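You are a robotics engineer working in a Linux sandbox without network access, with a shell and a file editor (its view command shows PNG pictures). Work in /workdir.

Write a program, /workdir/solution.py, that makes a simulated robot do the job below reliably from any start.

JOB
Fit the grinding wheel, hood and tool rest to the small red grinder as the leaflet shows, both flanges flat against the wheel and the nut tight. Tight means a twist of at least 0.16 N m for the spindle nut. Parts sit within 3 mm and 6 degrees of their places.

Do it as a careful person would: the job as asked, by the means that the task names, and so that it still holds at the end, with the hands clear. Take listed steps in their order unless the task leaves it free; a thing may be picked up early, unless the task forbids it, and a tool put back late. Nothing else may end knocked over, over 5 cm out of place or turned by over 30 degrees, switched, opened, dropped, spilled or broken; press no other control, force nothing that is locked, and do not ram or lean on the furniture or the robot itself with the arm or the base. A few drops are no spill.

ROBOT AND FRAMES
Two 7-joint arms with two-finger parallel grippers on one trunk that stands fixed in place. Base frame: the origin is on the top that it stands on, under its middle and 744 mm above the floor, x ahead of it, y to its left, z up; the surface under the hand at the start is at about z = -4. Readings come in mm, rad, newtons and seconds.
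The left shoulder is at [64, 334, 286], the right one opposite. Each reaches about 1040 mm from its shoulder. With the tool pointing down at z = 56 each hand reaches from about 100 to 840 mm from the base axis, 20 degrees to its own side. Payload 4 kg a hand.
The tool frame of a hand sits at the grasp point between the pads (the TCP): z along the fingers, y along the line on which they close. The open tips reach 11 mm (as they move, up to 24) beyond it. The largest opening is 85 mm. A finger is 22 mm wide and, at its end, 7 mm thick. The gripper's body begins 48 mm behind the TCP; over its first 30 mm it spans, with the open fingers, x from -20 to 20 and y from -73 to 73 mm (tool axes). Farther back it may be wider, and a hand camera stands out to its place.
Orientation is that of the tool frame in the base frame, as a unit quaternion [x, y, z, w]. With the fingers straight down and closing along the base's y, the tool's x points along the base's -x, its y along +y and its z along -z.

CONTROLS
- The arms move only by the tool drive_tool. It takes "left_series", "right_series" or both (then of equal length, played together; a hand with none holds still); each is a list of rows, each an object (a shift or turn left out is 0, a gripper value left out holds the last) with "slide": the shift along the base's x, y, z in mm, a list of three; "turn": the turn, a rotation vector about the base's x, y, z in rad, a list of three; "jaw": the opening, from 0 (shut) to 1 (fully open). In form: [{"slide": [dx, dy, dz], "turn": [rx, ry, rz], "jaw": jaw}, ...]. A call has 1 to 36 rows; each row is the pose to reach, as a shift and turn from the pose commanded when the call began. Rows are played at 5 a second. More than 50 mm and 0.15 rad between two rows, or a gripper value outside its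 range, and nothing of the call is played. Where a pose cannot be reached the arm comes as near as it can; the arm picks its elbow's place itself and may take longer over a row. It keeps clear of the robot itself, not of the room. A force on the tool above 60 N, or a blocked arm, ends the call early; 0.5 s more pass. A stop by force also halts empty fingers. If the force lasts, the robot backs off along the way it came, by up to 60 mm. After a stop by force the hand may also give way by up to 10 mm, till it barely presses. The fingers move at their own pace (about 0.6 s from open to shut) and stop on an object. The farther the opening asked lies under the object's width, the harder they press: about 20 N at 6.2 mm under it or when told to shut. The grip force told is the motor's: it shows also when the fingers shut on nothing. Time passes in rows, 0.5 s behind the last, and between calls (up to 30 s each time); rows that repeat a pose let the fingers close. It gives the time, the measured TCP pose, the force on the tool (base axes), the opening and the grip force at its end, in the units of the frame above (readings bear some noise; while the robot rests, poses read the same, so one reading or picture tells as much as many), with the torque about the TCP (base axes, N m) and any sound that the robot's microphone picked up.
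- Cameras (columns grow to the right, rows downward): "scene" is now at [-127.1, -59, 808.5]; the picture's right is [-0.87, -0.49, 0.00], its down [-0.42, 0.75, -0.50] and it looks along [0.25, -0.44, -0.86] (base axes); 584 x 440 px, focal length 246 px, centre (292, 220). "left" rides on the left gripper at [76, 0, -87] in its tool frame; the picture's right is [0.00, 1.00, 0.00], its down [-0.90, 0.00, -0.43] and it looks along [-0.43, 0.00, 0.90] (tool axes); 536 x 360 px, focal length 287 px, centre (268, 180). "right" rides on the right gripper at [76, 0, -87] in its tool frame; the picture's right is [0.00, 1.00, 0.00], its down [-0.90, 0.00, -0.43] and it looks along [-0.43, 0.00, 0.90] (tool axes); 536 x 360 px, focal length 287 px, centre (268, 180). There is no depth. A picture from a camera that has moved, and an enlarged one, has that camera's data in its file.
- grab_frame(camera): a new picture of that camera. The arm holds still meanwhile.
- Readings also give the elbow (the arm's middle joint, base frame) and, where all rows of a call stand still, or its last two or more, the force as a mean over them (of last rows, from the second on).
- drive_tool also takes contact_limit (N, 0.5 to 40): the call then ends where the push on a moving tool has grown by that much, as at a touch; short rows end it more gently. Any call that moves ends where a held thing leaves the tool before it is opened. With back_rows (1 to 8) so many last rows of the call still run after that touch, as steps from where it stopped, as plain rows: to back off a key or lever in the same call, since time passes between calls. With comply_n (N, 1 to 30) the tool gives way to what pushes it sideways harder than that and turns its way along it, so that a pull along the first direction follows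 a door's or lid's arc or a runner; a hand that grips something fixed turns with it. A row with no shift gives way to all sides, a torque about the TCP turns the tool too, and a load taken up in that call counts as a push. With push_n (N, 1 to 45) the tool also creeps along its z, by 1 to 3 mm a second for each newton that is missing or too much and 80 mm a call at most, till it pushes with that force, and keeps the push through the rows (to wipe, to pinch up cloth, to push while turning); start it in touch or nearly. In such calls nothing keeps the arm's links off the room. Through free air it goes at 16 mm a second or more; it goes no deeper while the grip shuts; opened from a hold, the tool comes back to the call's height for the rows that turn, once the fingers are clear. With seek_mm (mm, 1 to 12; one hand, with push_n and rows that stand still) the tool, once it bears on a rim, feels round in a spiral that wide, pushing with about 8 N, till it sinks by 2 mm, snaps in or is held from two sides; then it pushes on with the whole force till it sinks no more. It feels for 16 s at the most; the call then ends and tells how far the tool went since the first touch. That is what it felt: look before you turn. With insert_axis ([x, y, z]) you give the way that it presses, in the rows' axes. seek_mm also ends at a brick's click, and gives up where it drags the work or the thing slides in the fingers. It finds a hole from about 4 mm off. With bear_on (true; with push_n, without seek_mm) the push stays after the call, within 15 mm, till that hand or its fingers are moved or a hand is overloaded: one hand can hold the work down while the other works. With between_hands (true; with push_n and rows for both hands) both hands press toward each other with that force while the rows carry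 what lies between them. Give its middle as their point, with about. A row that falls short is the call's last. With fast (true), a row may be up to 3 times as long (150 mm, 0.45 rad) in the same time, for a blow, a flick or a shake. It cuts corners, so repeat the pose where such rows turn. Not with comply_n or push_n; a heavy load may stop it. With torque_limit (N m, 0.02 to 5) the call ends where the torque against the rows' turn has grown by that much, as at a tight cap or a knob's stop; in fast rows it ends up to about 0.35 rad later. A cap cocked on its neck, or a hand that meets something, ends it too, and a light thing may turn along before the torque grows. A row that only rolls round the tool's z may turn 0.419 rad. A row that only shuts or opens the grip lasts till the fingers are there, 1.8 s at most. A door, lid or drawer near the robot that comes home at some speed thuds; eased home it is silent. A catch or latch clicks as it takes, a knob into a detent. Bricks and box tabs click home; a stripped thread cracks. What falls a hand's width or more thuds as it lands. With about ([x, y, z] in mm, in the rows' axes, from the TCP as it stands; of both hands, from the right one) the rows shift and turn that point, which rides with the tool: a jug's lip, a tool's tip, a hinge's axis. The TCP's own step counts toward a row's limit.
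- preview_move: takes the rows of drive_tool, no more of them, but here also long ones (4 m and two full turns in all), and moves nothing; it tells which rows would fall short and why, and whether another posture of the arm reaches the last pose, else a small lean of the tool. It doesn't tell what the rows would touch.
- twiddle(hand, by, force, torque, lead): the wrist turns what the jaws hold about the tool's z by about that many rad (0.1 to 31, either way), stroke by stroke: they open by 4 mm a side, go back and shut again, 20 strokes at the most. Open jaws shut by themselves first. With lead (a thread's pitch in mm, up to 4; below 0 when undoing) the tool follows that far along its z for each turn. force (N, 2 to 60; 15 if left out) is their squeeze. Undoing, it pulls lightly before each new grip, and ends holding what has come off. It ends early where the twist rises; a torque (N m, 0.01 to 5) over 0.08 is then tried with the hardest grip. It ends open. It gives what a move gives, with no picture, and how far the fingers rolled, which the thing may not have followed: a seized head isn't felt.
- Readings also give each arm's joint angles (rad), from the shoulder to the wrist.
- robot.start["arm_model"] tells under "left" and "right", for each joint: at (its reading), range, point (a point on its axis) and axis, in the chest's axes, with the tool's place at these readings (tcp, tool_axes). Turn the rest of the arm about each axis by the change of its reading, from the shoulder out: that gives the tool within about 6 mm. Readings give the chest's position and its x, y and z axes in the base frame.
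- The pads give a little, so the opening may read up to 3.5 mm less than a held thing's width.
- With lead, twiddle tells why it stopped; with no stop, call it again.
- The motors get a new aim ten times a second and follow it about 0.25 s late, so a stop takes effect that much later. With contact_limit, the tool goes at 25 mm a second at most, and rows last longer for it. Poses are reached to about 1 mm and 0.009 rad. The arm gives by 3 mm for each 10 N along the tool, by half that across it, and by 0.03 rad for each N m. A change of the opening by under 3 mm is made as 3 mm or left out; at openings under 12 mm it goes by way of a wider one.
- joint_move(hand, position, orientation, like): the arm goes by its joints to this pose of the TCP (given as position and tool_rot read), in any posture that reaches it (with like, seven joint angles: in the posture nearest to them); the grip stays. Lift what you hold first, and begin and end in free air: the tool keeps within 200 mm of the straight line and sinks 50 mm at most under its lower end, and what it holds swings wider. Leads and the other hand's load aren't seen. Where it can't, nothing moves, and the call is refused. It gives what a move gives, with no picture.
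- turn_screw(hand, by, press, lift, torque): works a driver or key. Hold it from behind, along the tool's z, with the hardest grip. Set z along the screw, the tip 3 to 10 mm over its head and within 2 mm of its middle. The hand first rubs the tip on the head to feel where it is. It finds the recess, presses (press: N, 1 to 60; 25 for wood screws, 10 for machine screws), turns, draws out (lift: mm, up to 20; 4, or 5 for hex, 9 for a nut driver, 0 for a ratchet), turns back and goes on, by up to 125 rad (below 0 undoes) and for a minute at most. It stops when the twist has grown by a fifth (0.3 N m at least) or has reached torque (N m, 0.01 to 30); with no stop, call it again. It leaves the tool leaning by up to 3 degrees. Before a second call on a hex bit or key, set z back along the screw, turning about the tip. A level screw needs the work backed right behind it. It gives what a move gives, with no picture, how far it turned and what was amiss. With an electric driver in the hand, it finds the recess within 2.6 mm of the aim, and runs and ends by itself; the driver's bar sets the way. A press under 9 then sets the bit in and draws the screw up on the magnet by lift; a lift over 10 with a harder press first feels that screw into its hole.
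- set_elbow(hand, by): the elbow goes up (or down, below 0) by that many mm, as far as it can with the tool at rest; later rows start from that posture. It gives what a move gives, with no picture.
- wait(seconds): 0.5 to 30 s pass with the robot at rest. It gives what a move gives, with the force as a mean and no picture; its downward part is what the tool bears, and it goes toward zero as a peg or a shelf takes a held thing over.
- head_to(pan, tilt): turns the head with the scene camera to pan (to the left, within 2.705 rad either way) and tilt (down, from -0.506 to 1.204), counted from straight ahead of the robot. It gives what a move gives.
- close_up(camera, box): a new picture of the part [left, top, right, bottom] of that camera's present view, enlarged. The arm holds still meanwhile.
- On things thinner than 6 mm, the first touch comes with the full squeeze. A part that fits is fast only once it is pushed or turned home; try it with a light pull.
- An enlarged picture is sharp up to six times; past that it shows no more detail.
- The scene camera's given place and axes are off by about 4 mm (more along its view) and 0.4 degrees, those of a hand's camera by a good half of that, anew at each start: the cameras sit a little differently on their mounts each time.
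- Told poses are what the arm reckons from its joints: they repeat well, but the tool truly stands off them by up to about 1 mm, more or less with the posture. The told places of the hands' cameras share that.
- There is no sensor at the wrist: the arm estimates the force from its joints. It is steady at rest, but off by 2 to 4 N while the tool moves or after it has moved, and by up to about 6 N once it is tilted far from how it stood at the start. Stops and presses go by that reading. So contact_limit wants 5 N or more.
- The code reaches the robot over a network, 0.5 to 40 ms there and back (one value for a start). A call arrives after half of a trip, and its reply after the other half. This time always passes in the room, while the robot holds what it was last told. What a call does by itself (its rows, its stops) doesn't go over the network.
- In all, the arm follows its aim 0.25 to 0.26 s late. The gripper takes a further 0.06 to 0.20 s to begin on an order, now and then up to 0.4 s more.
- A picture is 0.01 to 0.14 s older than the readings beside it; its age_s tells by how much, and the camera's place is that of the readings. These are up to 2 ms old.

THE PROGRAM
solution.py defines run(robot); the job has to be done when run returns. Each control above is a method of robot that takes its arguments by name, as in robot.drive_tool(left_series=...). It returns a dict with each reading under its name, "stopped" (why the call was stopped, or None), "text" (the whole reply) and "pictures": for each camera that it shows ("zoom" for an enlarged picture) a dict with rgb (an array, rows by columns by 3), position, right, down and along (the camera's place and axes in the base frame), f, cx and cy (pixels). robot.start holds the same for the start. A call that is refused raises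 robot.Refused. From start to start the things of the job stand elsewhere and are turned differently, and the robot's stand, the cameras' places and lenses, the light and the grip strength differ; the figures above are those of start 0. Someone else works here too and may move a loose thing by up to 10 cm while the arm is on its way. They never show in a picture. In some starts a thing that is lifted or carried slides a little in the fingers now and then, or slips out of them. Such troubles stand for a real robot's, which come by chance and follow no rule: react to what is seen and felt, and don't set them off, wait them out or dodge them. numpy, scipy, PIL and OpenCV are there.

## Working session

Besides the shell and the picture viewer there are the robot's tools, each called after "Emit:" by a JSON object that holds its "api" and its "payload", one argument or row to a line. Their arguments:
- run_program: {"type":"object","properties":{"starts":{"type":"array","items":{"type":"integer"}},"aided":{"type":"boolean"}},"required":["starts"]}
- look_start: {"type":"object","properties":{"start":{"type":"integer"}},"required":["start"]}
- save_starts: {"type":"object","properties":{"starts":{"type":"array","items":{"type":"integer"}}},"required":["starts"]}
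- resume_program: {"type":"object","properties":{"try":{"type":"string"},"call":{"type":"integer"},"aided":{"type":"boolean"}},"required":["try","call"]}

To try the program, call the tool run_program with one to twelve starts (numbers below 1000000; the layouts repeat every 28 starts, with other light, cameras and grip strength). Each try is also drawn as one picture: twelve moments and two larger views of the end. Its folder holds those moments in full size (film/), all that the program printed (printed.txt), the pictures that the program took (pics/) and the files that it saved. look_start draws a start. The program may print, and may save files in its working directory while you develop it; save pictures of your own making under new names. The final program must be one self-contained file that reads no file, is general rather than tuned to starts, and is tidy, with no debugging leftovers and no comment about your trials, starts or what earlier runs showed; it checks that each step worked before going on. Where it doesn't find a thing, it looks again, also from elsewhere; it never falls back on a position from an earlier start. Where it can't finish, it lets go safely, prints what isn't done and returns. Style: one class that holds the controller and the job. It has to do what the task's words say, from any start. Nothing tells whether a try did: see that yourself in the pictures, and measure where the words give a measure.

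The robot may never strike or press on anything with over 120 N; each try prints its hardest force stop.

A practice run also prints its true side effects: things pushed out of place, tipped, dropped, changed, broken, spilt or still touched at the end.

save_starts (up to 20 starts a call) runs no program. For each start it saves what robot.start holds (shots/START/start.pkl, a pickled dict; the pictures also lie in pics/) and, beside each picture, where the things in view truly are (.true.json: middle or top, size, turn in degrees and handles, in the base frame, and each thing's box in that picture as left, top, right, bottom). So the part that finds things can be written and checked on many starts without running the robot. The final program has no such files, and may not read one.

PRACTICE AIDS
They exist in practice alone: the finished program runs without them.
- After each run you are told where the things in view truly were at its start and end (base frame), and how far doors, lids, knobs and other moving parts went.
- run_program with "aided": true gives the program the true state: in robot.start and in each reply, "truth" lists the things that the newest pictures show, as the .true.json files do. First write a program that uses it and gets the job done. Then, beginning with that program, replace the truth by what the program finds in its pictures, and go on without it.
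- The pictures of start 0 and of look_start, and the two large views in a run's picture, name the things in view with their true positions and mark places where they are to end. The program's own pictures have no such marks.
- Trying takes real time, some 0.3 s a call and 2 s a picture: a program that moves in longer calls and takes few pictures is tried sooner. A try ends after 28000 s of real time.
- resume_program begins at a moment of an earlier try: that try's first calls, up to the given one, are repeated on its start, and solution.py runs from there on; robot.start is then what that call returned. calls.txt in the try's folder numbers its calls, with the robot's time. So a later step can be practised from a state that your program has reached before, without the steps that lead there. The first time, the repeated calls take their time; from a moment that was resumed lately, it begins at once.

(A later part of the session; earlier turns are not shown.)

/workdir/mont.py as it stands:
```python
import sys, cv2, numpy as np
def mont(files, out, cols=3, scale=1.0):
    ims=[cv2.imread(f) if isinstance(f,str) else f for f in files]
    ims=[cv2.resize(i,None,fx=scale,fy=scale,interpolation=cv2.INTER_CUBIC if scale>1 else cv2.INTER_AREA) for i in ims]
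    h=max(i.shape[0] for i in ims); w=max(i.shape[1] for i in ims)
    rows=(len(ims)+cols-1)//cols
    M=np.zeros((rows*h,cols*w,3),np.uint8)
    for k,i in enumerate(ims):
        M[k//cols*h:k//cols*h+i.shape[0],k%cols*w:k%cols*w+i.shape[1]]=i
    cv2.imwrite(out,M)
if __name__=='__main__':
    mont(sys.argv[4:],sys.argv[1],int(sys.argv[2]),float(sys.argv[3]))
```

```bash
cd /workdir && sed -n 1,300p src/g_job.py
```

```text
# ---------------------------------------------------------------- the job

COMPASS = np.array([(np.cos(angle), np.sin(angle)) for angle in np.arange(16) * np.pi / 8])
COARSE, FINE = (5, 3, 2, 1.2, 0.7, 0.4), (2, 1.3, 0.8, 0.5, 0.3, 0.15)
ALONE = np.eye(4)
IMPOSSIBLE, PLAY, STAND_OFF, TIGHT = 9, 10, 14, 0.16


class Trouble(Exception):
    """A step did not work."""


class Lost(Trouble):
    """A part is not where it should be."""


class Fitter:
    """Drives the robot, keeps track of where things are, and does the job."""

    def __init__(self, robot):
        self.robot, self.state = robot, robot.start
        self.hand, self.parked, self.held = HANDS[0], set(), None
        self.aim = {hand: self.tool(hand) for hand in HANDS}
        self.shoulder = {hand: np.array([*robot.start["arm_model"][hand]["point"][0][:2], 0])
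                         + robot.start["chest position"] for hand in HANDS}
        self.home = {hand: polar(self.shoulder[hand], self.aim[hand], 0)[0] for hand in HANDS}
        self.lens = {hand: inverse(self.aim[hand]) @ view_of(robot.start["pictures"][hand])["camera"]
                     for hand in HANDS}
        self.mount = {camera: np.eye(4) for camera in (*HANDS, "scene")}
        self.size, self.bench, self.racked = 1.0, -4.0, list(STACK)
        self.things = {"bench": (BENCH, shift(z=self.bench)), "trunk": (TRUNK, np.eye(4))}
        self.open_room = np.zeros(len(COMPASS))
        for hand in HANDS:
            self.things[hand] = (COLUMN, shift(*self.shoulder[hand][:2]) @ turn(-np.pi / 2 * Y))
            self.note_open([self.shoulder[hand], self.aim[hand][:3, 3], -200 * X])

    # ------------------------------------------------------------ moving

    def call(self, control, **arguments):
        try:
            reply = getattr(self.robot, control)(**arguments)
        except self.robot.Refused as refusal:
            raise Trouble(f"{control} was refused: {refusal}") from refusal
        if "right_position" in reply:
            self.state = reply
        return reply

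    def tool(self, hand=None):
        hand = hand or self.hand
        return pose_of(self.state[hand + "_position"], Rotation.from_quat(self.state[hand + "_tool_rot"]).as_matrix())

    def reading(self, name):
        return np.array(self.state[f"{self.hand}_{name}"])

    def lag(self):
        """The shift and turn by which the tool stands off its aim."""
        return difference(self.aim[self.hand], self.tool())

    def play(self, poses, opening=None, **options):
        """Drives the working hand through the poses."""
        jaw = {} if opening is None else {"jaw": float(min(opening / FULL_OPENING, 1))}
        for first in range(0, len(poses), 36):
            steps = [difference(self.aim[self.hand], pose) for pose in poses[first:first + 36]]
            rows = [{"slide": slide.tolist(), "turn": spin.tolist(), **jaw} for slide, spin in steps]
            stopped = self.call("drive_tool", **{self.hand + "_series": rows}, **options)["stopped"]
            self.aim[self.hand] = self.tool() if stopped else nudged(self.aim[self.hand], *steps[-1])
            if stopped:
                raise Trouble(stopped)

    def move(self, goal, step=40, **options):
        """Drives the working hand to the goal in a straight line."""
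        start = self.aim[self.hand]
        slide, spin = difference(start, goal)
        count = int(max(np.linalg.norm(slide) / step, np.linalg.norm(spin) / 0.14)) + 1
        self.play([nudged(start, slide * k / count, spin * k / count) for k in range(1, count + 1)], **options)

    def slide(self, way, **options):
        self.move(nudged(self.aim[self.hand], way), **options)

    def jaw(self, opening):
        self.play([self.aim[self.hand]], opening)

    def by_joints(self, goal, joints):
        stopped = self.call("joint_move", hand=self.hand, position=goal[:3, 3].tolist(),
                            orientation=Rotation.from_matrix(goal[:3, :3]).as_quat().tolist(),
                            like=(joints * JOINT_SIGNS[self.hand]).tolist())["stopped"]
        self.aim[self.hand] = self.tool() if stopped else goal
        if stopped:
            raise Trouble(stopped)

    def posture(self, course):
        """Joint angles for the first pose of a course, with the upper arm not rolled over."""
        joints = strain(self.shoulder[self.hand], np.array([course]))[1][0]
        if abs(joints[2]) > np.pi / 2:
            joints[:3] = wrap(joints[0] + np.pi), -joints[1], wrap(joints[2] + np.pi)
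        return joints

    def travel(self, course, opening=None):
        """Takes the working hand up, round its shoulder and down to the first pose of a course."""
        shoulder, goal, joints = self.shoulder[self.hand], course[0], self.posture(course)
        last_joint = self.reading("joint angles")[6] * JOINT_SIGNS[self.hand][6]
        ends = [(self.aim[self.hand], last_joint), (goal, joints[6])]

        def arc(level, hump, sag, count):
            start, end = (polar(shoulder, shift(z=max(level - pose[2, 3], 0)) @ pose, last) for pose, last in ends)
            values, bow = np.linspace(start, end, count), np.sin(np.linspace(0, np.pi, count))
            values[:, 1] *= 1 - sag * bow
            values[:, 2] += hump * bow
            return [from_polar(shoulder, row) for row in values]

        shapes = np.array(list(itertools.product(np.arange(80, 481, 50), (0, 130), (0, 0.25, -0.3))))
        arcs = np.array([arc(*shape, 14) for shape in shapes])
        balls = np.vstack([hand_balls(FULL_OPENING), self.load_balls()]) + (0, 0, 0, 8, 20)
        crowding = self.crowding(arcs, balls)
        stretch = strain(shoulder, arcs.reshape(-1, 1, 4, 4))[0].reshape(len(arcs), -1)
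        shape = shapes[np.argmin(crowding.max(1) + crowding.mean(1) + 0.3 * stretch.mean(1)
                                 + np.abs(shapes) @ (0.001, 0.001, 0.2))]
        steps = np.linalg.norm([difference(*pair) for pair in itertools.pairwise(arc(*shape, 21))], axis=2)
        poses = arc(*shape, int(20 * (steps / (42, 0.135)).max()) + 2)
        self.move(poses[0])
        self.play(poses[1:], opening)
        self.arrive(self.posture([poses[-1], *course]))
        self.move(goal)
        self.arrive(joints)

    def arrive(self, joints):
        """Finishes by the joints a move through free air that fell short."""
        slide, spin = self.lag()
        if np.linalg.norm(slide) > 2.2 or np.linalg.norm(spin) > 0.03:
            self.by_joints(self.aim[self.hand], joints)

    def park(self):
        """Folds the working arm up over its column, on the side where it began."""
        base = shift(*self.shoulder[self.hand]) @ turn(self.home[self.hand] * Z)
        if self.parked or self.aim[self.hand][2, 3] < 300:
            self.travel([base @ shift(360, 0, 120) @ DOWN])
        self.by_joints(base @ shift(z=UPPER_ARM) @ turn(0.3 * Y) @ shift(z=FOREARM) @ turn(1.8 * Y)
                       @ shift(z=HAND) @ ABOUT_FACE, np.array([self.home[self.hand], 0, 0, 0.3, 0, 1.8, 0]))
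        self.parked.add(self.hand)

    def use(self, hand):
        """Makes this hand the working one, with the other out of the way."""
        if hand != self.hand and self.hand not in self.parked:
            self.park()
        self.hand = hand
        if hand in self.parked:
            ready = shift(*self.shoulder[hand]) @ turn(self.home[hand] * Z) @ shift(360, 0, 120) @ DOWN
            try:
                self.by_joints(ready, self.posture([ready]))
            except Trouble:
                self.move(ready)
            self.parked.remove(hand)

    # ------------------------------------------------------------ keeping clear

    def note_open(self, points):
        """Widens the part of the room that is known to be free of walls."""
        self.open_room = np.maximum(self.open_room, (np.array(points)[:, :2] @ COMPASS.T).max(0) + 110)

    def load_balls(self):
        if not self.held:
            return np.zeros((0, 5))
        name, pose = self.held
        points = carry(pose, PARTS[name].model["edge"][::9, :3])
        return np.column_stack([points, np.tile((2, 5), (len(points), 1))])

    def crowding(self, tools, balls, skip=()):
        """A cost for each tool pose, by how near the balls that it carries come to anything."""
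        points = balls[:, :3] @ np.swapaxes(tools[..., :3, :3], -1, -2) + tools[..., None, :3, 3]
        room = np.min([gaps(*thing, points.reshape(-1, 3)) for name, thing in self.things.items()
                       if name not in skip], 0).reshape(points.shape[:-1]) - balls[:, 3]
        beyond = ((points[..., :2] @ COMPASS.T - self.open_room).max(-1) + balls[:, 3]).clip(0)
        return (squeeze(room, balls[:, 4]) + (beyond / 80) ** 2).max(-1)

    def effort(self, courses, widths, skip=()):
        """The cost of each course for each hand, with the fingers at these openings."""
        courses = np.array(courses)
        balls = np.unique(np.vstack([hand_balls(width) for width in widths]), axis=0)
        crowding = self.crowding(courses, balls, skip).max(1)
        return np.array([strain(self.shoulder[hand], courses)[0] + crowding for hand in HANDS])

    def choose(self, costs):
        """Takes up the hand with the cheapest option, and returns that option's number."""
        costs = costs + [[0.4 * (hand in self.parked)] for hand in HANDS]
        side, option = np.unravel_index(costs.argmin(), costs.shape)
        if costs[side, option] > IMPOSSIBLE:
            raise Trouble("neither hand gets there")
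        self.use(HANDS[side])
        return option

    # ------------------------------------------------------------ looking

    def picture(self, camera=None, box=None):
        camera = camera or self.hand
        screens = [thing for name, thing in self.things.items() if name not in ("bench", "trunk")]
        if camera in HANDS:
            screens += [self.things["trunk"], (fingers(self.state[camera + "_gripper_width"]), self.tool(camera))]
        if box is None:
            picture = self.call("grab_frame", camera=camera)["pictures"][camera]
        else:
            picture = self.call("close_up", camera=camera, box=box)["pictures"]["zoom"]
        return dict(view_of(picture, self.mount[camera], screens), source=camera)

    def blank_view(self):
        """The working hand's camera as it stands now, for choosing a close-up without a new picture."""
        return dict(view_of(self.robot.start["pictures"][self.hand]), source=self.hand,
                    camera=self.tool() @ self.lens[self.hand] @ self.mount[self.hand])

    def enlarge(self, view, points, margin):
        """A close-up, from where the view was taken, of these points and margin mm round them."""
        frame = np.array(view["rgb"].shape[1::-1])
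        pixels = project(view, points)
        margin *= view["f"] / np.linalg.norm(np.mean(points, 0) - view["camera"][:3, 3])
        low, high = (pixels.min(0) - margin).clip(0, frame), (pixels.max(0) + margin).clip(0, frame)
        extent = frame * np.clip(((high - low) / frame).max(), 0.2, 1)
        corner = ((low + high - extent) / 2).clip(0, frame - extent)
        return self.picture(view["source"], [int(edge) for edge in (*corner, *(corner + extent))])

    def calibrate(self):
        """Finds how the working hand's camera sits on its mount, from where it sees the fingers."""
        shots = []
        for opening, box in ((30, [148, 160, 388, 320]), (FULL_OPENING, None)):
            self.jaw(opening)
            view = dict(self.picture(box=box), screens=())
            shots.append((view, fingers(float(self.reading("gripper_width"))), self.tool()))

        def mount(values):
            return shift(*values[:3]) @ shift(z=110) @ turn(values[3:]) @ shift(z=-110)

        def attempt(guess):
            values, counts = fit(lambda trial: [(dict(view, camera=view["camera"] @ guess @ mount(trial)), *rest)
                                                for view, *rest in shots], (3, 3, 4, 0.002, 0.002, 0.004), (3, *FINE))
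            return share(counts), guess @ mount(values)

        guesses = [shift(z=along) for along in (-4, 4)]
        self.mount[self.hand] = self.mount[self.hand] @ best_of(map(attempt, guesses))[1]

    def look_at(self, target, distance, earlier=(), lowest=0):
        """Brings a hand camera to where it sees the target, away from the earlier views if it can."""
        ways = [(0, 0)] + list(itertools.product((0.3, 0.6), np.arange(8) * np.pi / 4))
        cameras = np.array([shift(*target) @ turn(bearing * Z) @ turn(tilt * Y) @ shift(z=distance)
                            @ turn(spin * Z) @ DOWN @ turn(-0.08 * X)
                            for tilt, bearing in ways for spin in np.arange(12) * np.pi / 6])
        eyes, tools = cameras[:, :3, 3], cameras @ inverse(self.lens[self.hand])
        round_it = target + 0.25 * distance * np.column_stack([COMPASS, np.zeros(len(COMPASS))])
        tall = [thing for name, thing in self.things.items() if name in (*HANDS, "trunk") or "leaflet" in name]
        unseen = np.repeat([np.any([hidden(model, carry(inverse(pose), round_it), carry(inverse(pose), eye))
                                    for model, pose in tall], 0).mean() for eye in eyes[::12]], 12)
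        costs = self.effort(tools[:, None], [FULL_OPENING]) + 3 * unseen + 3 * (1 - unit(eyes - target)[:, 2])
        costs += 1 + tools[:, 2, 2] + ((lowest - tools[:, 2, 3]).clip(0) / 15) ** 2
        costs += [0.1 * np.linalg.norm(tools[:, :3, 0] - self.aim[hand][:3, 0], axis=1) for hand in HANDS]
        for view in earlier:
            costs += 2 * np.exp(-(np.linalg.norm(eyes - view["camera"][:3, 3], axis=1) / (0.5 * distance)) ** 2)
        self.travel([tools[self.choose(costs)]], FULL_OPENING)
        return self.picture()

    def members(self, name):
        if name == "rack":
            return [(RACK, ALONE)] + [(PARTS[part].model, in_rack(part)) for part in self.racked]
        return [({"grinder": GRINDER, "leaflet": LEAFLET}.get(name) or PARTS[name].model, ALONE)]

    def stances(self, name):
        """The ways a thing may stand on the bench, and the grain of a search for it."""
        lifts, degrees, slack = {
            "grinder": ([shift(z=SPINDLE_HEIGHT) @ shift(x=75)], range(0, 360, 5), 6),
            "leaflet": ([sized(0.94), ALONE, sized(1.06)], range(-150, -29, 4), 8),
            "rack": ([ALONE], range(0, 360, 4), 5),
            "hood": ([shift(0, -25, 62)], range(0, 360, 8), 4),
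            "tool rest": ([shift(z=57)], range(0, 360, 10), 2.5)}[name]
        return [shift(z=self.bench) @ turn(np.radians(angle) * Z) @ sized(self.size) @ lift
                for angle in degrees for lift in lifts], slack

    def spot(self, name, view, centre, radius):
        """Searches a view for a thing and checks the likely places in close-ups. Returns what holds, best first."""
        members, (stances, slack) = self.members(name), self.stances(name)
        spread = (5, 5, 3 * (name in ("tool rest", "leaflet")), *[0.02 * (name == "hood")] * 2, 0.1,
                  0.03 * (name in ("grinder", "leaflet")))
        guesses, found = search(view, members, stances, self.bench, slack, centre, radius), []
        for score, pose in guesses:
            if score > max(0.25, 0.7 * guesses[0][0]):
                pose = refine([view], members, pose, spread, (1.5 * slack, slack, *COARSE[1:4]))[1]
                zoom = self.enlarge(view, carry(pose, members[0][0]["edge"][:, :3]), 20)
                confirmed, pose = refine([zoom], members, pose, spread, COARSE[1:])
                if confirmed > 0.4 + 0.15 * (name == "leaflet"):
                    found.append((confirmed + 0.5 * score, pose))
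        return [pose for _, pose in sorted(found, key=lambda entry: -entry[0])]

    def note(self, name, pose):
        """Records where a thing is, and with it the things that go with it."""
        model = self.members(name)[0][0]
        self.things[name] = (model, pose)
        self.note_open(carry(pose, model["edge"][:, :3]))
        if name == "rack":
            self.things.update({part: (PARTS[part].model, pose @ in_rack(part)) for part in self.racked})
        if name == "hood":
            socket = carry(pose, (0, SOCKET_Y, -45))
            self.things["holder"] = (HOLDER, shift(*socket[:2], self.bench) @ turn(heading(pose) * Z)
                                     @ sized(self.size) @ shift(x=50))
        if name == "grinder":
            self.size = np.linalg.norm(pose[:3, 0])
```

```bash
cd /workdir && sed -n 300,600p src/g_job.py; cat hook.py; cat mk.sh lg.sh; cat tmp/goon.py
```

```text
            self.size = np.linalg.norm(pose[:3, 0])
            self.bench = pose[2, 3] - SPINDLE_HEIGHT * self.size
            self.things["bench"] = (BENCH, shift(z=self.bench))

    def find(self, name, places):
        """Looks for a thing round each of the places in turn."""
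        self.things.pop(name, None)
        views = []
        for place in places:
            centre = np.array([*place[:2], self.bench + 30])
            try:
                views.append(self.look_at(centre, 440, views, lowest=self.bench + 330))
            except Trouble:
                continue
            for pose in self.spot(name, views[-1], centre, 330):
                return self.note(name, pose)
        raise Trouble(f"the {name} is not to be found")

    def find_leaflets(self):
        pan = self.state["head pan, tilt"][0]
        for swing in (0.7, 0):
            self.call("head_to", pan=0.7 * pan + swing, tilt=0.75)
            view = self.picture("scene")
            for pose in self.spot("leaflet", view, on_level(view, view["centre"], 150), 520):
                if all(np.linalg.norm(pose[:3, 3] - other[:3, 3]) > 300
                       for name, (_, other) in self.things.items() if "leaflet" in name):
                    self.things[f"leaflet {len(self.things)}"] = (dict(LEAFLET), pose)
                    self.note_open(carry(pose, [(-130, 0, 0), (130, 0, 0)]))

    def measure_grinder(self):
        """Measures the grinder's place and the kit's size from three sides."""
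        views = []
        for _ in range(3):
            pose = self.things["grinder"][1]
            views.append(self.look_at(carry(pose, (35, 0, -20)), 250, views[::2]))
            views.append(self.enlarge(views[-1], carry(pose, [(-30, 0, 0), (SPINDLE_END, 0, 0)]), 30))
            confirmed, pose = refine(views, [(GRINDER, ALONE)], pose, (3, 3, 2, 0, 0, 0.03, 0.02), (3, *FINE))
            self.note("grinder", pose)
        if confirmed < 0.35:
            raise Trouble("the grinder does not look as it should")

    def at_grinder(self, x=0.0, y=0.0, z=0.0):
        """The pose of a place on the grinder that is given at the kit's nominal size."""
        return rigid(self.things["grinder"][1] @ shift(x, y, z))

    def round_grinder(self, side):
        """Places to look at, first those on this side along the spindle."""
        return [self.at_grinder(side * x - 40, y)[:3, 3]
                for x, y in ((310, 20), (310, 20), (-310, 20), (560, 0), (0, 200), (0, -200), (-560, 0), (310, 20))]

    def survey(self):
        """Folds the arms out of the way and finds the things of the job."""
        head = view_of(self.robot.start["pictures"]["scene"])
        gaze = on_level(head, head["centre"], self.bench)
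        for self.hand in HANDS:
            self.calibrate()
            self.parked.clear()
            self.park()
        self.parked.update(HANDS)
        self.find_leaflets()
        self.find("grinder", [gaze, gaze] + [(300, y) for y in (0, -400, 400, -650, 650)])
        self.measure_grinder()
        for name, side in (("hood", -1), ("tool rest", -1), ("rack", 1)):
            self.find(name, self.round_grinder(side))

    # ------------------------------------------------------------ taking a part

    def way_in(self, name):
        """A part's seat, the direction from which it comes, and how far out it meets what it has to pass."""
        part = PARTS[name]
        if name not in STACK:
            return self.at_grinder(*part.seat), Z, [PEG_DEPTH * self.size]
        ends = [SPINDLE_END] + [PARTS["bush"].seat[0] + PARTS["bush"].faces[1]] * (name == "wheel")
        return self.at_grinder(*part.seat), X, [(end - part.faces[0] - part.seat[0]) * self.size for end in ends]

    def course_in(self, name, tool, roll):
        """Where the tool starts and ends when it fits a part that it holds so."""
        seat, way, gates = self.way_in(name)
        stages = [(gates[0] + STAND_OFF, roll), (0, roll)]
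        if name == "nut":
            stages[1:] = [((THREAD_START - PARTS[name].seat[0]) * self.size, roll - angle) for angle in (0, 0.6)]
        return [seat @ shift(*out * way) @ turn(angle * X) @ tool for out, angle in stages]

    def plan(self, name):
        """The easiest way to take a part from where it is to its seat."""
        poses = np.array([rigid(self.things[name][1]) @ likeness for likeness in likenesses(name)])
        rolls, plans = np.array(ROLLS if name in STACK else [0]), []
        for grasp in grasps(name, self.size):
            widths = (grasp.width, grasp.width + PLAY)
            take = self.effort([approach(pose @ grasp.tool) for pose in poses], widths, [name])
            take += 3 * (1 - poses[:, 2, 2])
            put = self.effort([self.course_in(name, grasp.tool, roll) for roll in rolls], widths, [name])
            put += 1.5 * (rolls - 0.3 * (name == "nut")) ** 2
            plans += [Plan(take[k].min() + put[k].min() + grasp.cost + 0.4 * (hand in self.parked),
                           hand, grasp, poses[take[k].argmin()], rolls[put[k].argmin()])
                      for k, hand in enumerate(HANDS)]
        best = min(plans, key=lambda plan: plan.cost)
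        if best.cost > IMPOSSIBLE:
            raise Trouble(f"no hand can bring the {name} to its place")
        return best

    def sight(self, name, pose, spread, axes=np.eye(3), two_way=False):
        """Looks closely at a part that should be near this pose. Returns its pose, or None."""
        model, pose = PARTS[name].model, rigid(pose) @ sized(self.size)
        zoom = self.enlarge(self.blank_view(), carry(pose, model["edge"][:, :3]), 14)
        guesses = [pose] + [pose @ ABOUT_FACE] * two_way
        confirmed, pose = best_of(refine([zoom], [(model, ALONE)], guess, spread, (3, *FINE), axes)
                                  for guess in guesses)
        return pose if confirmed > 0.4 else None

    def take(self, name):
        """Goes to a part, looks at it on the way down, grips it and lifts it clear."""
        plan = self.plan(name)
        self.use(plan.hand)
        pose, grasp = plan.part, plan.grasp
        self.travel(approach(pose @ grasp.tool), FULL_OPENING)
        spread = (3, 3, 0, 0, 0, 0.04, 0.004) if name in STACK else (3, 3, 1, 0.01, 0.01, 0.04, 0)
        for stage in (1, 2):
            seen = self.sight(name, pose, spread, two_way=name == "tool rest")
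            if seen is None:
                raise Lost(f"the {name} is not where it was")
            self.things[name] = (PARTS[name].model, seen)
            if np.linalg.norm(difference(pose, seen)[1]) > 0.3:
                raise Trouble(f"the {name} stands otherwise than it seemed")
            pose = rigid(seen)
            if stage == 1:
                self.move(approach(pose @ grasp.tool)[1])
        self.move(approach(pose @ grasp.tool)[1], opening=grasp.width + PLAY)
        self.move(pose @ grasp.tool, contact_limit=8)
        self.jaw(0)
        if abs(self.reading("gripper_width") - grasp.width) > 3:
            raise Trouble(f"the fingers missed the {name}")
        held = inverse(self.tool()) @ seen
        self.held = (name, shift(y=inverse(grasp.tool)[1, 3] - held[1, 3]) @ held)
        del self.things[name]
        self.racked = [part for part in self.racked if part != name]
        self.slide(32 * (pose[:3, 2] if name == "hood" else Z), step=8)
        return plan

    # ------------------------------------------------------------ fitting a part

    def measure_held(self):
        """Measures, in the same pictures, how the part sits in the fingers and where the grinder stands."""
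        (name, held), tool = self.held, self.tool()
        model, guess = PARTS[name].model, tool @ held
        wide = self.picture()
        views = [wide, self.enlarge(wide, carry(guess, model["edge"][:, :3]), 20)]
        spread = (2, 0.5, 2, 0.02, 0.05, 0.02, 0)
        confirmed, pose = best_of(refine(views[1:], [(model, ALONE)], shift(z=-slip) @ guess, spread, FINE, tool[:3, :3])
                                  for slip in range(0, 28, 4))
        if confirmed < 0.3:
            raise Trouble(f"the {name} does not show in the fingers")
        ray, slip = unit(guess[:3, 3] - wide["camera"][:3, 3]), pose[:3, 3] - guess[:3, 3]
        if np.linalg.norm(np.cross(slip, ray)) < 1 and name in STACK:
            pose = nudged(pose, -ray * (slip @ ray))
        self.held = (name, inverse(tool) @ pose)
        for view in views:
            view["screens"].append((model, pose))
        self.remeasure_grinder(views)

    def remeasure_grinder(self, views):
        confirmed, pose = refine(views, [(GRINDER, ALONE)], self.things["grinder"][1],
                                 (0.5, 0.5, 0, 0, 0, 0.001, 0), FINE)
        if confirmed > 0.3:
            self.things["grinder"] = (GRINDER, pose)

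    def insert(self, name, roll):
        """Slides the held part to its seat. Where it catches, it backs off and tries a little aside."""
        self.travel(self.course_in(name, inverse(rigid(self.held[1])), roll))
        end = (THREAD_START - PARTS[name].seat[0]) * self.size * (name == "nut")
        for across, up in ((0, 0), (0, 0), (0, 1.6), (0, -1.6), (1.6, 0), (-1.6, 0), (0, 3), (0, -3)):
            self.measure_held()
            seat, way, gates = self.way_in(name)
            aside = across * Y + up * np.cross(way, Y)

            def station(out, angle=roll):
                return seat @ shift(*aside + out * way) @ turn(angle * X) @ inverse(rigid(self.held[1]))

            self.move(station(gates[0] + 5))
            for out in [gate - depth for gate in gates for depth in (3, 7)] + [end - 3]:
                self.move(station(out), step=2)
                reached = out + self.lag()[0] @ seat[:3, :3] @ way
                if reached > out + 2.2:
                    break
            if reached < end + 3.5:
                if name == "nut":
                    self.move(station(end - 3, roll - 0.6))
                return
            self.move(station(gates[0] + STAND_OFF), step=5)
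        raise Trouble(f"the {name} does not go to its seat")

    def let_go(self):
        """Opens the fingers a little and draws the hand back along them."""
        name, held = self.held
        self.things[name], self.held = (PARTS[name].model, self.tool() @ held), None
        self.move(self.tool())
        self.jaw(self.reading("gripper_width") + PLAY)
        self.move(approach(self.aim[self.hand])[1], step=10)

    def off_seat(self, name):
        """How far, in mm and rad, a part that is in view stands from its seat."""
        seat = self.way_in(name)[0]
        guess = pose_of(self.things[name][1][:3, 3], seat[:3, :3])
        spread = (1, 0.2, 0.1, 0, 0.01, 0.01, 0) if name in STACK else (1, 1, 1, 0.02, 0.02, 0.02, 0)
        pose = self.sight(name, guess, spread, seat[:3, :3])
        if pose is None:
            raise Lost(f"the {name} is not in its place")
        self.things[name] = (PARTS[name].model, pose)
        middle = shift(*self.size * PARTS[name].model["edge"][:, :3].mean(0))
        return np.linalg.norm(difference(seat @ middle, rigid(pose) @ middle), axis=1)

    # ------------------------------------------------------------ tightening the nut

    def twist(self):
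        """The torque on the tool about the spindle, in N m."""
        spindle = self.at_grinder()
        lever = (self.tool()[:3, 3] - spindle[:3, 3]) / 1000
        return spindle[:3, 0] @ (self.reading("torque") + np.cross(lever, self.reading("contact_force")))

    def tighten(self):
        """Turns the nut down stroke by stroke, till the twist stays well over what is asked."""
        seat = self.way_in("nut")[0]
        options = [(grasp.tool @ side, grasp.cost + 0.5 * (side is ABOUT_FACE) - sweep + middle ** 2,
                    np.linspace(middle + sweep / 2, middle - sweep / 2, int(sweep / 0.14) + 2))
                   for grasp in grasps("nut", self.size)[::2] if grasp.tool[0, 3] > 2
                   for side in (ALONE, ABOUT_FACE) for sweep in (1.2, 0.8, 0.5) for middle in (0, -0.3, 0.3, -0.6, 0.6)]
        width = PARTS["nut"].width * self.size
        courses = [[*approach(seat @ turn(rolls[0] * X) @ tool)[1:],
                    *(seat @ turn(roll * X) @ tool for roll in (rolls.mean(), rolls[-1]))] for tool, _, rolls in options]
        choice = self.choose(self.effort(courses, (width, width + PLAY), ["nut"]) + [cost for _, cost, _ in options])
        tool, _, rolls = options[choice]
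        self.travel(courses[choice], FULL_OPENING)
        self.remeasure_grinder([self.picture()])
        seat = self.way_in("nut")[0]
        self.move(seat @ turn(rolls[0] * X) @ tool, contact_limit=8, opening=width + PLAY)
        thread = (THREAD_START - PARTS["nut"].seat[0]) / PITCH * 2 * np.pi
        turned, twists = 0, [0] * 4
        while np.mean(twists[-4:]) < 1.4 * TIGHT or np.median(twists[-3:]) < TIGHT:
            if turned > 1.7 * thread:
                raise Trouble("the nut does not come tight")
            stroke = [seat @ turn(roll * X) @ tool for roll in (rolls[:4] if twists[-1] > 1.4 * TIGHT else rolls)]
            self.jaw(0)
            self.play([shift(*-seat[:3, 0]) @ pose for pose in stroke[1:]])
            loaded = self.twist()
            self.jaw(width + PLAY)
            twists.append(loaded - self.twist())
            turned += rolls[0] - rolls[len(stroke) - 1]
            self.play(stroke[-2::-1])
        self.things["nut"] = (NUT, seat @ sized(self.size))
        self.move(approach(self.aim[self.hand])[1], step=10)

    # ------------------------------------------------------------ the whole job

    def fit_part(self, name):
        for _ in range(4):
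            try:
                self.insert(name, self.take(name).roll)
                self.let_go()
                if name == "nut":
                    self.tighten()
                self.jaw(FULL_OPENING)
                distance, angle = self.off_seat(name)
                if distance < (5 if name in STACK[:-1] else 3) and angle < 0.1:
                    return
            except Trouble as trouble:
                print(trouble)
                if self.held:
                    raise
                self.slide(60 * Z)
        raise Trouble(f"the {name} is not fitted")

    def work(self):
        self.survey()
        for name in PARTS:
            self.fit_part(name)
        self.look_at(self.at_grinder(SOCKET_X)[:3, 3], 300)


def run(robot):
    Fitter(robot).work()


# ---- dev hook
import pickle, time, traceback, sys
np.set_printoptions(suppress=True, precision=1, linewidth=200)
_log = open('log.txt', 'w'); _F = {'n': 0, 'self': None, 'last': None}
def P(*a):
    print('%4d %5.0f' % (len(_F.get('rec', [])), _F['self'].state['time_s'] if _F['self'] else 0), *a, file=_log, flush=True)
def _ps(T): return '%s y%.1f t%.1f k%.3f' % (T[:3, 3], np.degrees(heading(T)), np.degrees(np.arccos(rigid(T)[2, 2].clip(-1, 1))), np.linalg.norm(T[:3, 0]))
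def _overlay(view, items, k=1.0):
    im = np.ascontiguousarray((255 * (view['rgb'][:, :, ::-1] / 255.) ** .8).astype(np.uint8))
    for model, pose in items:
        f = probe(view, model, pose, .5)
        if not f: continue
        ok = (f['weights'] * (np.abs(f['offsets']) < max(1, .25 * f['zoom']))).max(1)
        for p, o in zip(f['pixels'], ok):
            cv2.circle(im, tuple(((p - .5) * 16).astype(int).tolist()), 14, (0, 255, 0) if o > .4 else (255, 0, 255), -1, cv2.LINE_AA, 4)
    return cv2.resize(im, (536, 360))
_fit = fit
def fit(scene, spread, blurs):
    values, counts = _fit(scene, spread, blurs)
    S = scene(values); V = {}
    for v, m, p in S: V.setdefault(id(v['rgb']), (v, []))[1].append((m, p))
    fr = sys._getframe(1)
    while fr.f_code.co_name not in vars(Fitter): fr = fr.f_back
    tag = fr.f_code.co_name + '_' + str(fr.f_locals.get('name', '')).replace(' ', '')
    _F['n'] += 1
    cv2.imwrite('o%03d_%s.jpg' % (_F['n'], tag), np.hstack([_overlay(*x) for x in list(V.values())[-2:]]))
    P('  fit', _F['n'], tag, 'share %.2f' % share(counts), int(counts[:, 1].sum()), _ps(S[0][2]), 'f%d' % S[-1][0]['f'], np.where(np.asarray(spread) < .14, 1000, 1) * values)
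    return values, counts
_search = search
def search(*a, **k):
    t = time.process_time(); r = _search(*a, **k); P('  search %.1fs' % (time.process_time() - t), ['%.2f' % s for s, _ in r]); return r
_NAMES = {'collar': 'spacer collar', 'inner flange': 'wheel flange', 'outer flange': 'wheel flange', 'bush': 'reducing bush', 'wheel': 'grinding wheel', 'nut': 'spindle nut', 'hood': 'wheel hood', 'tool rest': 'tool rest', 'rack': 'wheel rack', 'leaflet': 'leaflet', 'holder': 'peg holder'}
_MID = {'inner flange': (-2.5, 0, 0), 'outer flange': (2.5, 0, 0), 'hood': (0, 23.3, 9.7), 'tool rest': (0, 0, -24.1), 'rack': (0, 0, 16), 'leaflet': (0, 0, 132.5), 'holder': (0, 0, 17)}
def _cmp(self, name, pose):
    key = 'leaflet' if 'leaflet' in name else name
    T = [t for t in _F.get('truth', []) if t['name'] == _NAMES.get(key)]
    if not T: return ''
    c = carry(pose, _MID.get(key, (0, 0, 0))); t = min(T, key=lambda t: np.linalg.norm(c - t['centre']))
    return 'ERR %s true %s yaw %s tilt %s' % (c - t['centre'], t['centre'], t['yaw'], t['tilt'])
def _wrap(name, after=None):
    f = getattr(Fitter, name, None)
    if f is None: return
    def g(self, *a, **k):
        _F['self'] = self
        try: r = f(self, *a, **k)
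        except Trouble as e:
            P('!!', name, e); raise
        if after: after(self, r, *a, **k)
        return r
    setattr(Fitter, name, g)
def _call(self, r, control, **k):
    _F.setdefault('rec', []).append((control, k, {a: ({c: {x: y for x, y in p.items() if x != 'rgb'} for c, p in b.items()} if a == 'pictures' else b) for a, b in r.items()}))
    if r.get('truth'):
        names = {t['name'] for t in r['truth']}
        _F['truth'] = [t for t in _F.get('truth', []) if t['name'] not in names or t['name'] == 'leaflet' and t not in r['truth']] + r['truth']
    ex = [l for l in r['text'].split('\n') if not l.startswith(('left', 'right', 'chest', 'head', 'time'))]
    if ex and control in ('drive_tool', 'joint_move', 'wait'): P('  text', control, ex)
_wrap('call', _call)
_wrap('note', lambda s, r, name, pose: P('note', name, _ps(pose), _cmp(s, name, pose)))
_wrap('find_leaflets', lambda s, r: [P('note', n, _ps(p), _cmp(s, n, p)) for n, (_, p) in s.things.items() if 'leaflet' in n])
_wrap('by_joints', lambda s, r, g, j: P('  jm', s.hand, sys._getframe(2).f_code.co_name, g[:3, 3], j, s.reading('joint angles') * JOINT_SIGNS[s.hand]))
_wrap('travel', lambda s, r, c, *a, **k: P('  travel', s.hand, c[0][:3, 3], 'tilt %.2f' % np.arccos(-c[0][2, 2].clip(-1, 1)), s.reading('joint angles') * JOINT_SIGNS[s.hand], 'plan', s.posture(c)))
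_wrap('plan', lambda s, r, n: P('PLAN', n, r.hand, 'cost %.2f' % r.cost, 'grasp', r.grasp.tool[:3, 3], r.grasp.tool[:3, 0], 'pick tilt %.2f' % np.arccos(r.part[2, 2].clip(-1, 1)), 'roll', r.roll))
_wrap('sight', lambda s, r, n, *a, **k: P('sight', n, None if r is None else _ps(r) + ' ' + _cmp(s, n, r)))
_wrap('off_seat', lambda s, r, n: P('OFF', n, '%.1f %.3f' % tuple(r), (inverse(s.way_in(n)[0]) @ s.things[n][1])[:3, 3]))
_wrap('measure_held', lambda s, r: P('held', s.held[0], s.held[1][:3, 3], _cmp(s, s.held[0], s.tool() @ s.held[1]), 'G', _ps(s.things['grinder'][1])))
def _mv(s, r, *a, **k):
    fr = sys._getframe(2)
    if fr.f_code.co_name == 'insert':
        R = s.at_grinder()[:3, :3]; P('  push', round(fr.f_locals.get('out', 99), 1), 'lag', s.lag()[0] @ R, 'F', s.reading('contact_force') @ R, 'w', s.reading('gripper_width'))
    if fr.f_code.co_name == 'tighten' and 'twists' in fr.f_locals: P('TWISTS', (100 * np.array(fr.f_locals['twists'][4:])).astype(int), 'turned %.1f' % fr.f_locals['turned'], fr.f_locals['rolls'][[0, -1]])
_wrap('move', _mv)
for _n in ('take', 'insert', 'tighten', 'find'): _wrap(_n)
_MODELS = dict({n: p.model for n, p in PARTS.items()}, G=GRINDER, R=RACK, H=HOLDER, B=BENCH, T=TRUNK, C=COLUMN)
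def _save(self, tag):
    d = {k: v for k, v in vars(self).items() if k not in ('robot', 'state')}
    with open('state_%s.pkl' % tag.replace(' ', ''), 'wb') as f:
        p = pickle.Pickler(f); p.persistent_id = lambda o: next((n for n, m in _MODELS.items() if o is m), None); p.dump((len(_F['rec']), d))
def _load(f):
    u = pickle.Unpickler(f); u.persistent_load = _MODELS.get; return u.load()
_fp0 = Fitter.fit_part
def _fp1(self, name): _save(self, name); return _fp0(self, name)
Fitter.fit_part = _fp1
_run = run
def run(robot):
    t = time.process_time()
    try: _run(robot)
    except Exception:
        P(traceback.format_exc()); print(traceback.format_exc()[-100:])
    P('cpu %.0f' % (time.process_time() - t))
    pickle.dump(({a: ({c: {x: y for x, y in p.items() if x != 'rgb'} for c, p in b.items()} if a == 'pictures' else b) for a, b in robot.start.items()}, _F.get('rec')), open('rec.pkl', 'wb'))
#!/bin/bash
cd /workdir; if [ "$1" = final ]; then cat src/[a-z]_*.py > solution.py; else cat src/[a-z]_*.py hook.py $1 > solution.py; fi; python -m py_compile solution.py && (python -m pyflakes solution.py 2>/dev/null | head; wc -l solution.py)
#!/bin/bash
# lg.sh RUN START FROMCALL TOCALL [exclude-regex]
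awk -v a=$3 -v b=$4 '$1~/^[0-9]+$/ && $1+0>=a && $1+0<=b' runs/$(printf %03d $1)_start$2/log.txt | grep -Ev "${5:-  fit|  text|search}" | sed 's/  */ /g; s/k1.000//' | cut -c1-${W:-170}
_fp = Fitter.fit_part
def _fit_part(self, name):
    try: _fp(self, name)
    except Trouble as e:
        P('GIVEUP', name, e); print('GIVEUP', name)
        self.picture('scene'); self.picture()
        self.held = None
        for f in (lambda: self.jaw(85), lambda: self.slide(80 * Z)):
            try: f()
            except Trouble: pass
Fitter.fit_part = _fit_part
```

```bash
cd /workdir; cat rs.py ev.py rc.py ov.py; ls runs | tail -30; du -sh runs
```

```text
# rs.py RUN START PART EXP.py : solution.py that resumes with the saved state and runs experiment(self)
import sys,base64,pickle,subprocess,io
r,s,part,exp=sys.argv[1:5]; b=open(f'runs/{int(r):03d}_start{s}/state_{part}.pkl','rb').read()
u=pickle.Unpickler(io.BytesIO(b)); u.persistent_load=lambda x:x; n=u.load()[0]
open('tmp/res.py','w').write(open(exp).read()+f'''
import base64, io
def _run(robot):
    self = Fitter.__new__(Fitter); vars(self).update(_load(io.BytesIO(base64.b64decode({base64.b64encode(b)!r})))[1]); self.robot, self.state = robot, robot.start
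    robot.start.setdefault('pictures', {{}})
    for h in HANDS: robot.start['pictures'][h] = self.call('grab_frame', camera=h)['pictures'][h]
    experiment(self)
''')
subprocess.run(['./mk.sh','tmp/res.py']); print(f'{int(r):03d}_start{s} call',n)
# ev.py RUN [STARTS]: in-hand slips and moved things, from the truth in aided runs
import sys,pickle,glob,numpy as np
from scipy.spatial.transform import Rotation as Ro
np.set_printoptions(suppress=True,precision=0)
r=int(sys.argv[1])
for d in sorted(glob.glob(f'runs/{r:03d}_start*'),key=lambda d:int(d.split('start')[1])):
    if sys.argv[2:] and d.split('start')[1] not in sys.argv[2:]: continue
    try: st,rec=pickle.load(open(d+'/rec.pkl','rb'))
    except Exception: continue
    print('==',d); last={}; h='right'; ref=None; lifts=0
    for i,(c,k,R) in enumerate(rec,1):
        for hh in('left','right'):
            if hh+'_series' in k or k.get('hand')==hh: h=hh
        if h+'_position' not in R: continue
        p=np.array(R[h+'_position']); M=Ro.from_quat(R[h+'_tool_rot']).as_matrix(); T=R.get('truth',[]); grip=R[h+'_finger_force']>10
        if not grip: ref=None
        near=[t for t in T if np.linalg.norm(t['centre']-p)<75 and t['name'] not in('wheel rack','peg holder')]
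        if grip and ref is None and near:
            t=min(near,key=lambda t:np.linalg.norm(t['centre']-p-M[:,2]*20)); ref=[t['name'],(t['centre']-p)@M,R['time_s'],p[2]]
        elif ref:
            c_=[t for t in T if t['name']==ref[0]]
            if c_:
                t=min(c_,key=lambda t:np.linalg.norm((t['centre']-p)@M-ref[1])); q=(t['centre']-p)@M
                if np.linalg.norm(q-ref[1])>2.6: print(' SLIP',i,ref[0],q-ref[1],'dt %.1f'%(R['time_s']-ref[2]),'up %d'%(p[2]-ref[3]),'w',R[h+'_gripper_width'],t['centre'],'tilt',t['tilt']); ref[1]=q
        for t in T:
            if t['name'] in('wheel rack','peg holder','tool rest','wheel hood','grinding wheel','spindle nut','reducing bush','spacer collar'):
                o=last.get(t['name'])
                if o and np.linalg.norm(np.subtract(t['centre'],o[0]['centre']))>6 and not(ref and ref[0]==t['name']): print(' MOVED',o[1],i,'t%d'%R['time_s'],t['name'],o[0]['centre'],np.subtract(t['centre'],o[0]['centre']),t['yaw']-o[0]['yaw'],'tilt',t['tilt'],'hand',p)
                last[t['name']]=(t,i)
import sys,pickle,numpy as np
np.set_printoptions(suppress=True,precision=1)
r,s,a,b=map(int,sys.argv[1:5]); st,rec=pickle.load(open(f'runs/{r:03d}_start{s}/rec.pkl','rb')); h='right'
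for i,(c,k,R) in enumerate(rec,1):
    for hh in('left','right'):
        if hh+'_series' in k or k.get('hand')==hh: h=hh
    if a<=i<=b and h+'_position' in R and c not in('close_up','grab_frame'):
        rows=k.get(h+'_series',[]); ex=[l for l in R['text'].split('\n') if not l.startswith(('left','right','chest','head','time'))]
        print(i,c[:5],len(rows),rows[-1].get('jaw','') if rows else '','t%.1f'%R['time_s'],np.array(R[h+'_position']),'F',np.array(R[h+'_contact_force']),'w',R[h+'_gripper_width'],'g',R[h+'_finger_force'],ex or '')
import sys,glob,cv2,numpy as np
from mont import mont
# ov.py RUN:START:n,n,n ...
ims=[]
for a in sys.argv[1:]:
    r,s,ns=a.split(':'); d=f'runs/{int(r):03d}_start{s}'
    for n in ns.split(','):
        f=glob.glob(f'{d}/pics/{int(n[1:]):03d}_*.png' if n[0]=='p' else f'{d}/film/{int(n[1:]):02d}_*' if n[0]=='f' else f'{d}/o{int(n):03d}_*')[0]; im=cv2.imread(f)
        parts=[cv2.resize(im,(536,360))] if n[0] in 'pf' else np.split(im,im.shape[1]//536,1)
        for p in parts:
            p=p.copy(); cv2.putText(p,f'{s}:{n}',(3,14),0,.5,(0,255,255)); ims.append(p)
mont(ims,'tmp/m.png',min(3,len(ims)) if len(ims)!=4 else 2,1)
011_start8
012_start8
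013_start8
014_start8
015_start8
016_start0
016_start17
016_start2
016_start20
016_start7
016_start9
017_start2
018_start0
018_start9
019_start1
020_start0
020_start1
020_start2
020_start3
020_start4
020_start5
021_start10
021_start11
021_start2
021_start3
021_start6
021_start7
021_start8
021_start9
022_start8
686M	runs
```

```bash
cd /workdir && ls runs/022_start8 | grep -v '^o[0-9]' ; ls runs/022_start8/film runs/022_start8/pics | tail -30; ls runs/*.png 2>/dev/null | tail; cat tmp/e1.py; cat dev.py; cat lay.py | head -40
```

```text
calls.txt
film
film.png
log.txt
pics
printed.txt
rec.pkl
solution.py
state_collar.pkl
103_zoom.json
103_zoom.png
105_zoom.json
105_zoom.png
115_left.json
115_left.png
126_zoom.json
126_zoom.png
128_zoom.json
128_zoom.png
137_left.json
137_left.png
148_zoom.json
148_zoom.png
150_zoom.json
150_zoom.png
159_left.json
159_left.png
170_zoom.json
170_zoom.png
172_zoom.json
172_zoom.png
181_left.json
181_left.png
197_zoom.json
197_zoom.png
199_zoom.json
199_zoom.png
208_right.json
208_right.png
def _tr(self, name, near):
    return min([t for t in self.state['truth'] if t['name'] == _NAMES[name]], key=lambda t: np.linalg.norm(t['centre'] - near))
def work(self):
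    self.survey(); _save(self, 'collar')
    for i, (name, v) in enumerate((('collar', 20), ('bush', 40), ('inner flange', 40), ('nut', 70), ('outer flange', 20), ('wheel', 40))):
        self.take(name)
        r = PARTS[name].radius
        goal = self.at_grinder(90 + 22 * i, 150, -99 + r + (25 if name != 'nut' else 50)) @ inverse(rigid(self.held[1]))
        self.travel([goal]); self.picture()
        way = self.at_grinder()[:3, 1] * v / 5
        rows = [{'slide': (way * k).tolist(), 'jaw': 0 if k < 4 else 1} for k in range(1, 9)]
        self.call('drive_tool', **{self.hand + '_series': rows}); self.aim[self.hand] = nudged(self.aim[self.hand], way * 8); self.held = None
        out = []
        for w in (0, .5, 1, 2, 4):
            if w == .5: self.slide(80 * Z)
            elif w: self.call('wait', seconds=w)
            t = _tr(self, name, goal[:3, 3]); out.append((carry(inverse(self.at_grinder(90 + 22 * i, 150, -99)), t['centre']).round().tolist(), t['tilt']))
        print(name, v, out)
Fitter.work = work
import glob,pickle,cv2,numpy as np
from mont import mont
from scipy.spatial.transform import Rotation as Rot
np.set_printoptions(suppress=True,precision=2,linewidth=160)
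def load(pat):
    out=[]
    for f in sorted(glob.glob(pat)):
        P=pickle.load(open(f,'rb')); P['rgb']=cv2.imdecode(P.pop('png'),1); P['file']=f
        c=P['cam']
        if c!='scene':
            P['tp']=np.array(P['state'][c+'_position']); P['tR']=Rot.from_quat(P['state'][c+'_tool_rot']).as_matrix(); P['w']=P['state'][c+'_gripper_width']
        out.append(P)
    return out
def bgr(P,g=1.0): return np.ascontiguousarray((255*(P['rgb'][:,:,::-1]/255.)**g).astype(np.uint8))
def _ray(P,uv):
    d=P['along']+((uv[0]-P['cx'])*P['right']+(uv[1]-P['cy'])*P['down'])/P['f']; return d/np.linalg.norm(d)
def tri(*obs):
    A=np.zeros((3,3)); b=np.zeros(3)
    for P,uv in obs:
        d=_ray(P,uv); M=np.eye(3)-np.outer(d,d); A+=M; b+=M@P['position']
    return np.linalg.solve(A,b)
def onplane(P,uv,X,n):
    d=_ray(P,uv); n=np.array(n,float); return P['position']+d*((np.array(X)-P['position'])@n)/(d@n)
def loadpic(f):
    import json
    P={k:np.array(v) if isinstance(v,list) else v for k,v in json.load(open(f+'.json')).items()}
    P['rgb']=cv2.imread(f+'.png')[:,:,::-1].copy(); return P
import os
for _f in sorted(glob.glob('/workdir/src/[a-e]_*.py')): exec(compile(open(_f).read(),_f,'exec'))
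def overlay(view,items,k=1.5,g=.8):
    im=cv2.resize(bgr(view,g),None,fx=k,fy=k,interpolation=cv2.INTER_CUBIC)
    for model,pose in items:
        f=probe(view,model,pose,.5)
        if not f: continue
        ok=(f['weights']*(np.abs(f['offsets'])<max(1,.25*f['zoom']))).max(1)
        for p,o in zip(f['pixels'],ok):
            cv2.circle(im,tuple(((p*k-.5)*16).astype(int)),18,(0,255,0) if o>.4 else (255,0,255),-1,cv2.LINE_AA,4)
    return im
import inspect,re
from scipy.spatial import cKDTree
def _same(view,model,pose,pts):
    allp=outline(dict(model,solid=[]),carry(inverse(pose),view['camera'][:3,3]))[0]
    d,i=cKDTree(allp).query(pts)
    return np.where((d<.02)[:,None],allp[i],pts)
_s=open('/workdir/src/d_vision.py').read(); _s=_s[_s.index('def fit('):_s.index('def support(')]
_s=_s.replace('def fit(','def fitd(').replace('carry(pose, found["points"])','carry(pose,_same(view,_,pose,found["points"]))')
exec(_s)
import json,pickle,numpy as np,cv2
from mont import mont
def things(s):
    T={}
    for c in ['scene','left','right']:
        for t in json.load(open(f'shots/{s}/pics/000_{c}.true.json'))['things']: T[(t['name'],tuple(t['centre']))]=t
    return list(T.values())
if __name__=='__main__':
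  ims=[]
  for s in range(28):
    st=pickle.load(open(f'shots/{s}/start.pkl','rb')); im=np.full((200,300,3),255,np.uint8)
    px=lambda p:(int(130-p[1]/7.5),int(165-p[0]/7.5))
    for t in things(s):
        a=np.radians(t['yaw']); R=np.array([[np.cos(a),-np.sin(a)],[np.sin(a),np.cos(a)]])
        c=[px(np.array(t['centre'][:2])+R@(np.array(t['size'][:2])*q/2)) for q in np.array([(1,1),(1,-1),(-1,-1),(-1,1)])]
        col={'leaflet':(150,150,150),'wheel rack':(0,150,200),'grinding wheel':(255,0,0),'wheel hood':(0,0,255),'tool rest':(0,0,0),'peg holder':(0,160,0)}.get(t['name'],(200,0,200) if 'clutch' in t['name'] else None)
        if col: cv2.polylines(im,[np.array(c)],True,col,1,cv2.LINE_AA)
    for h,y in(('left',330),('right',-330)):
        cv2.polylines(im,[np.array([px((60,y)),px(st[h+'_elbow']),px(st[h+'_position'])])],False,(200,120,60),2,cv2.LINE_AA); cv2.circle(im,px((60,y)),6,(0,0,0))
    P=st['pictures']['scene']; a=np.array(P['position'])-np.array(P['along'])*P['position'][2]/P['along'][2]
    cv2.drawMarker(im,px(a),(0,0,255),0,8); cv2.circle(im,px((0,0)),10,(0,0,0)); cv2.putText(im,str(s),(4,16),0,.6,(0,0,0)); cv2.rectangle(im,(0,0),(299,199),(0,0,0))
    ims.append(im)
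  mont(ims,'tmp/m.png',6)
```

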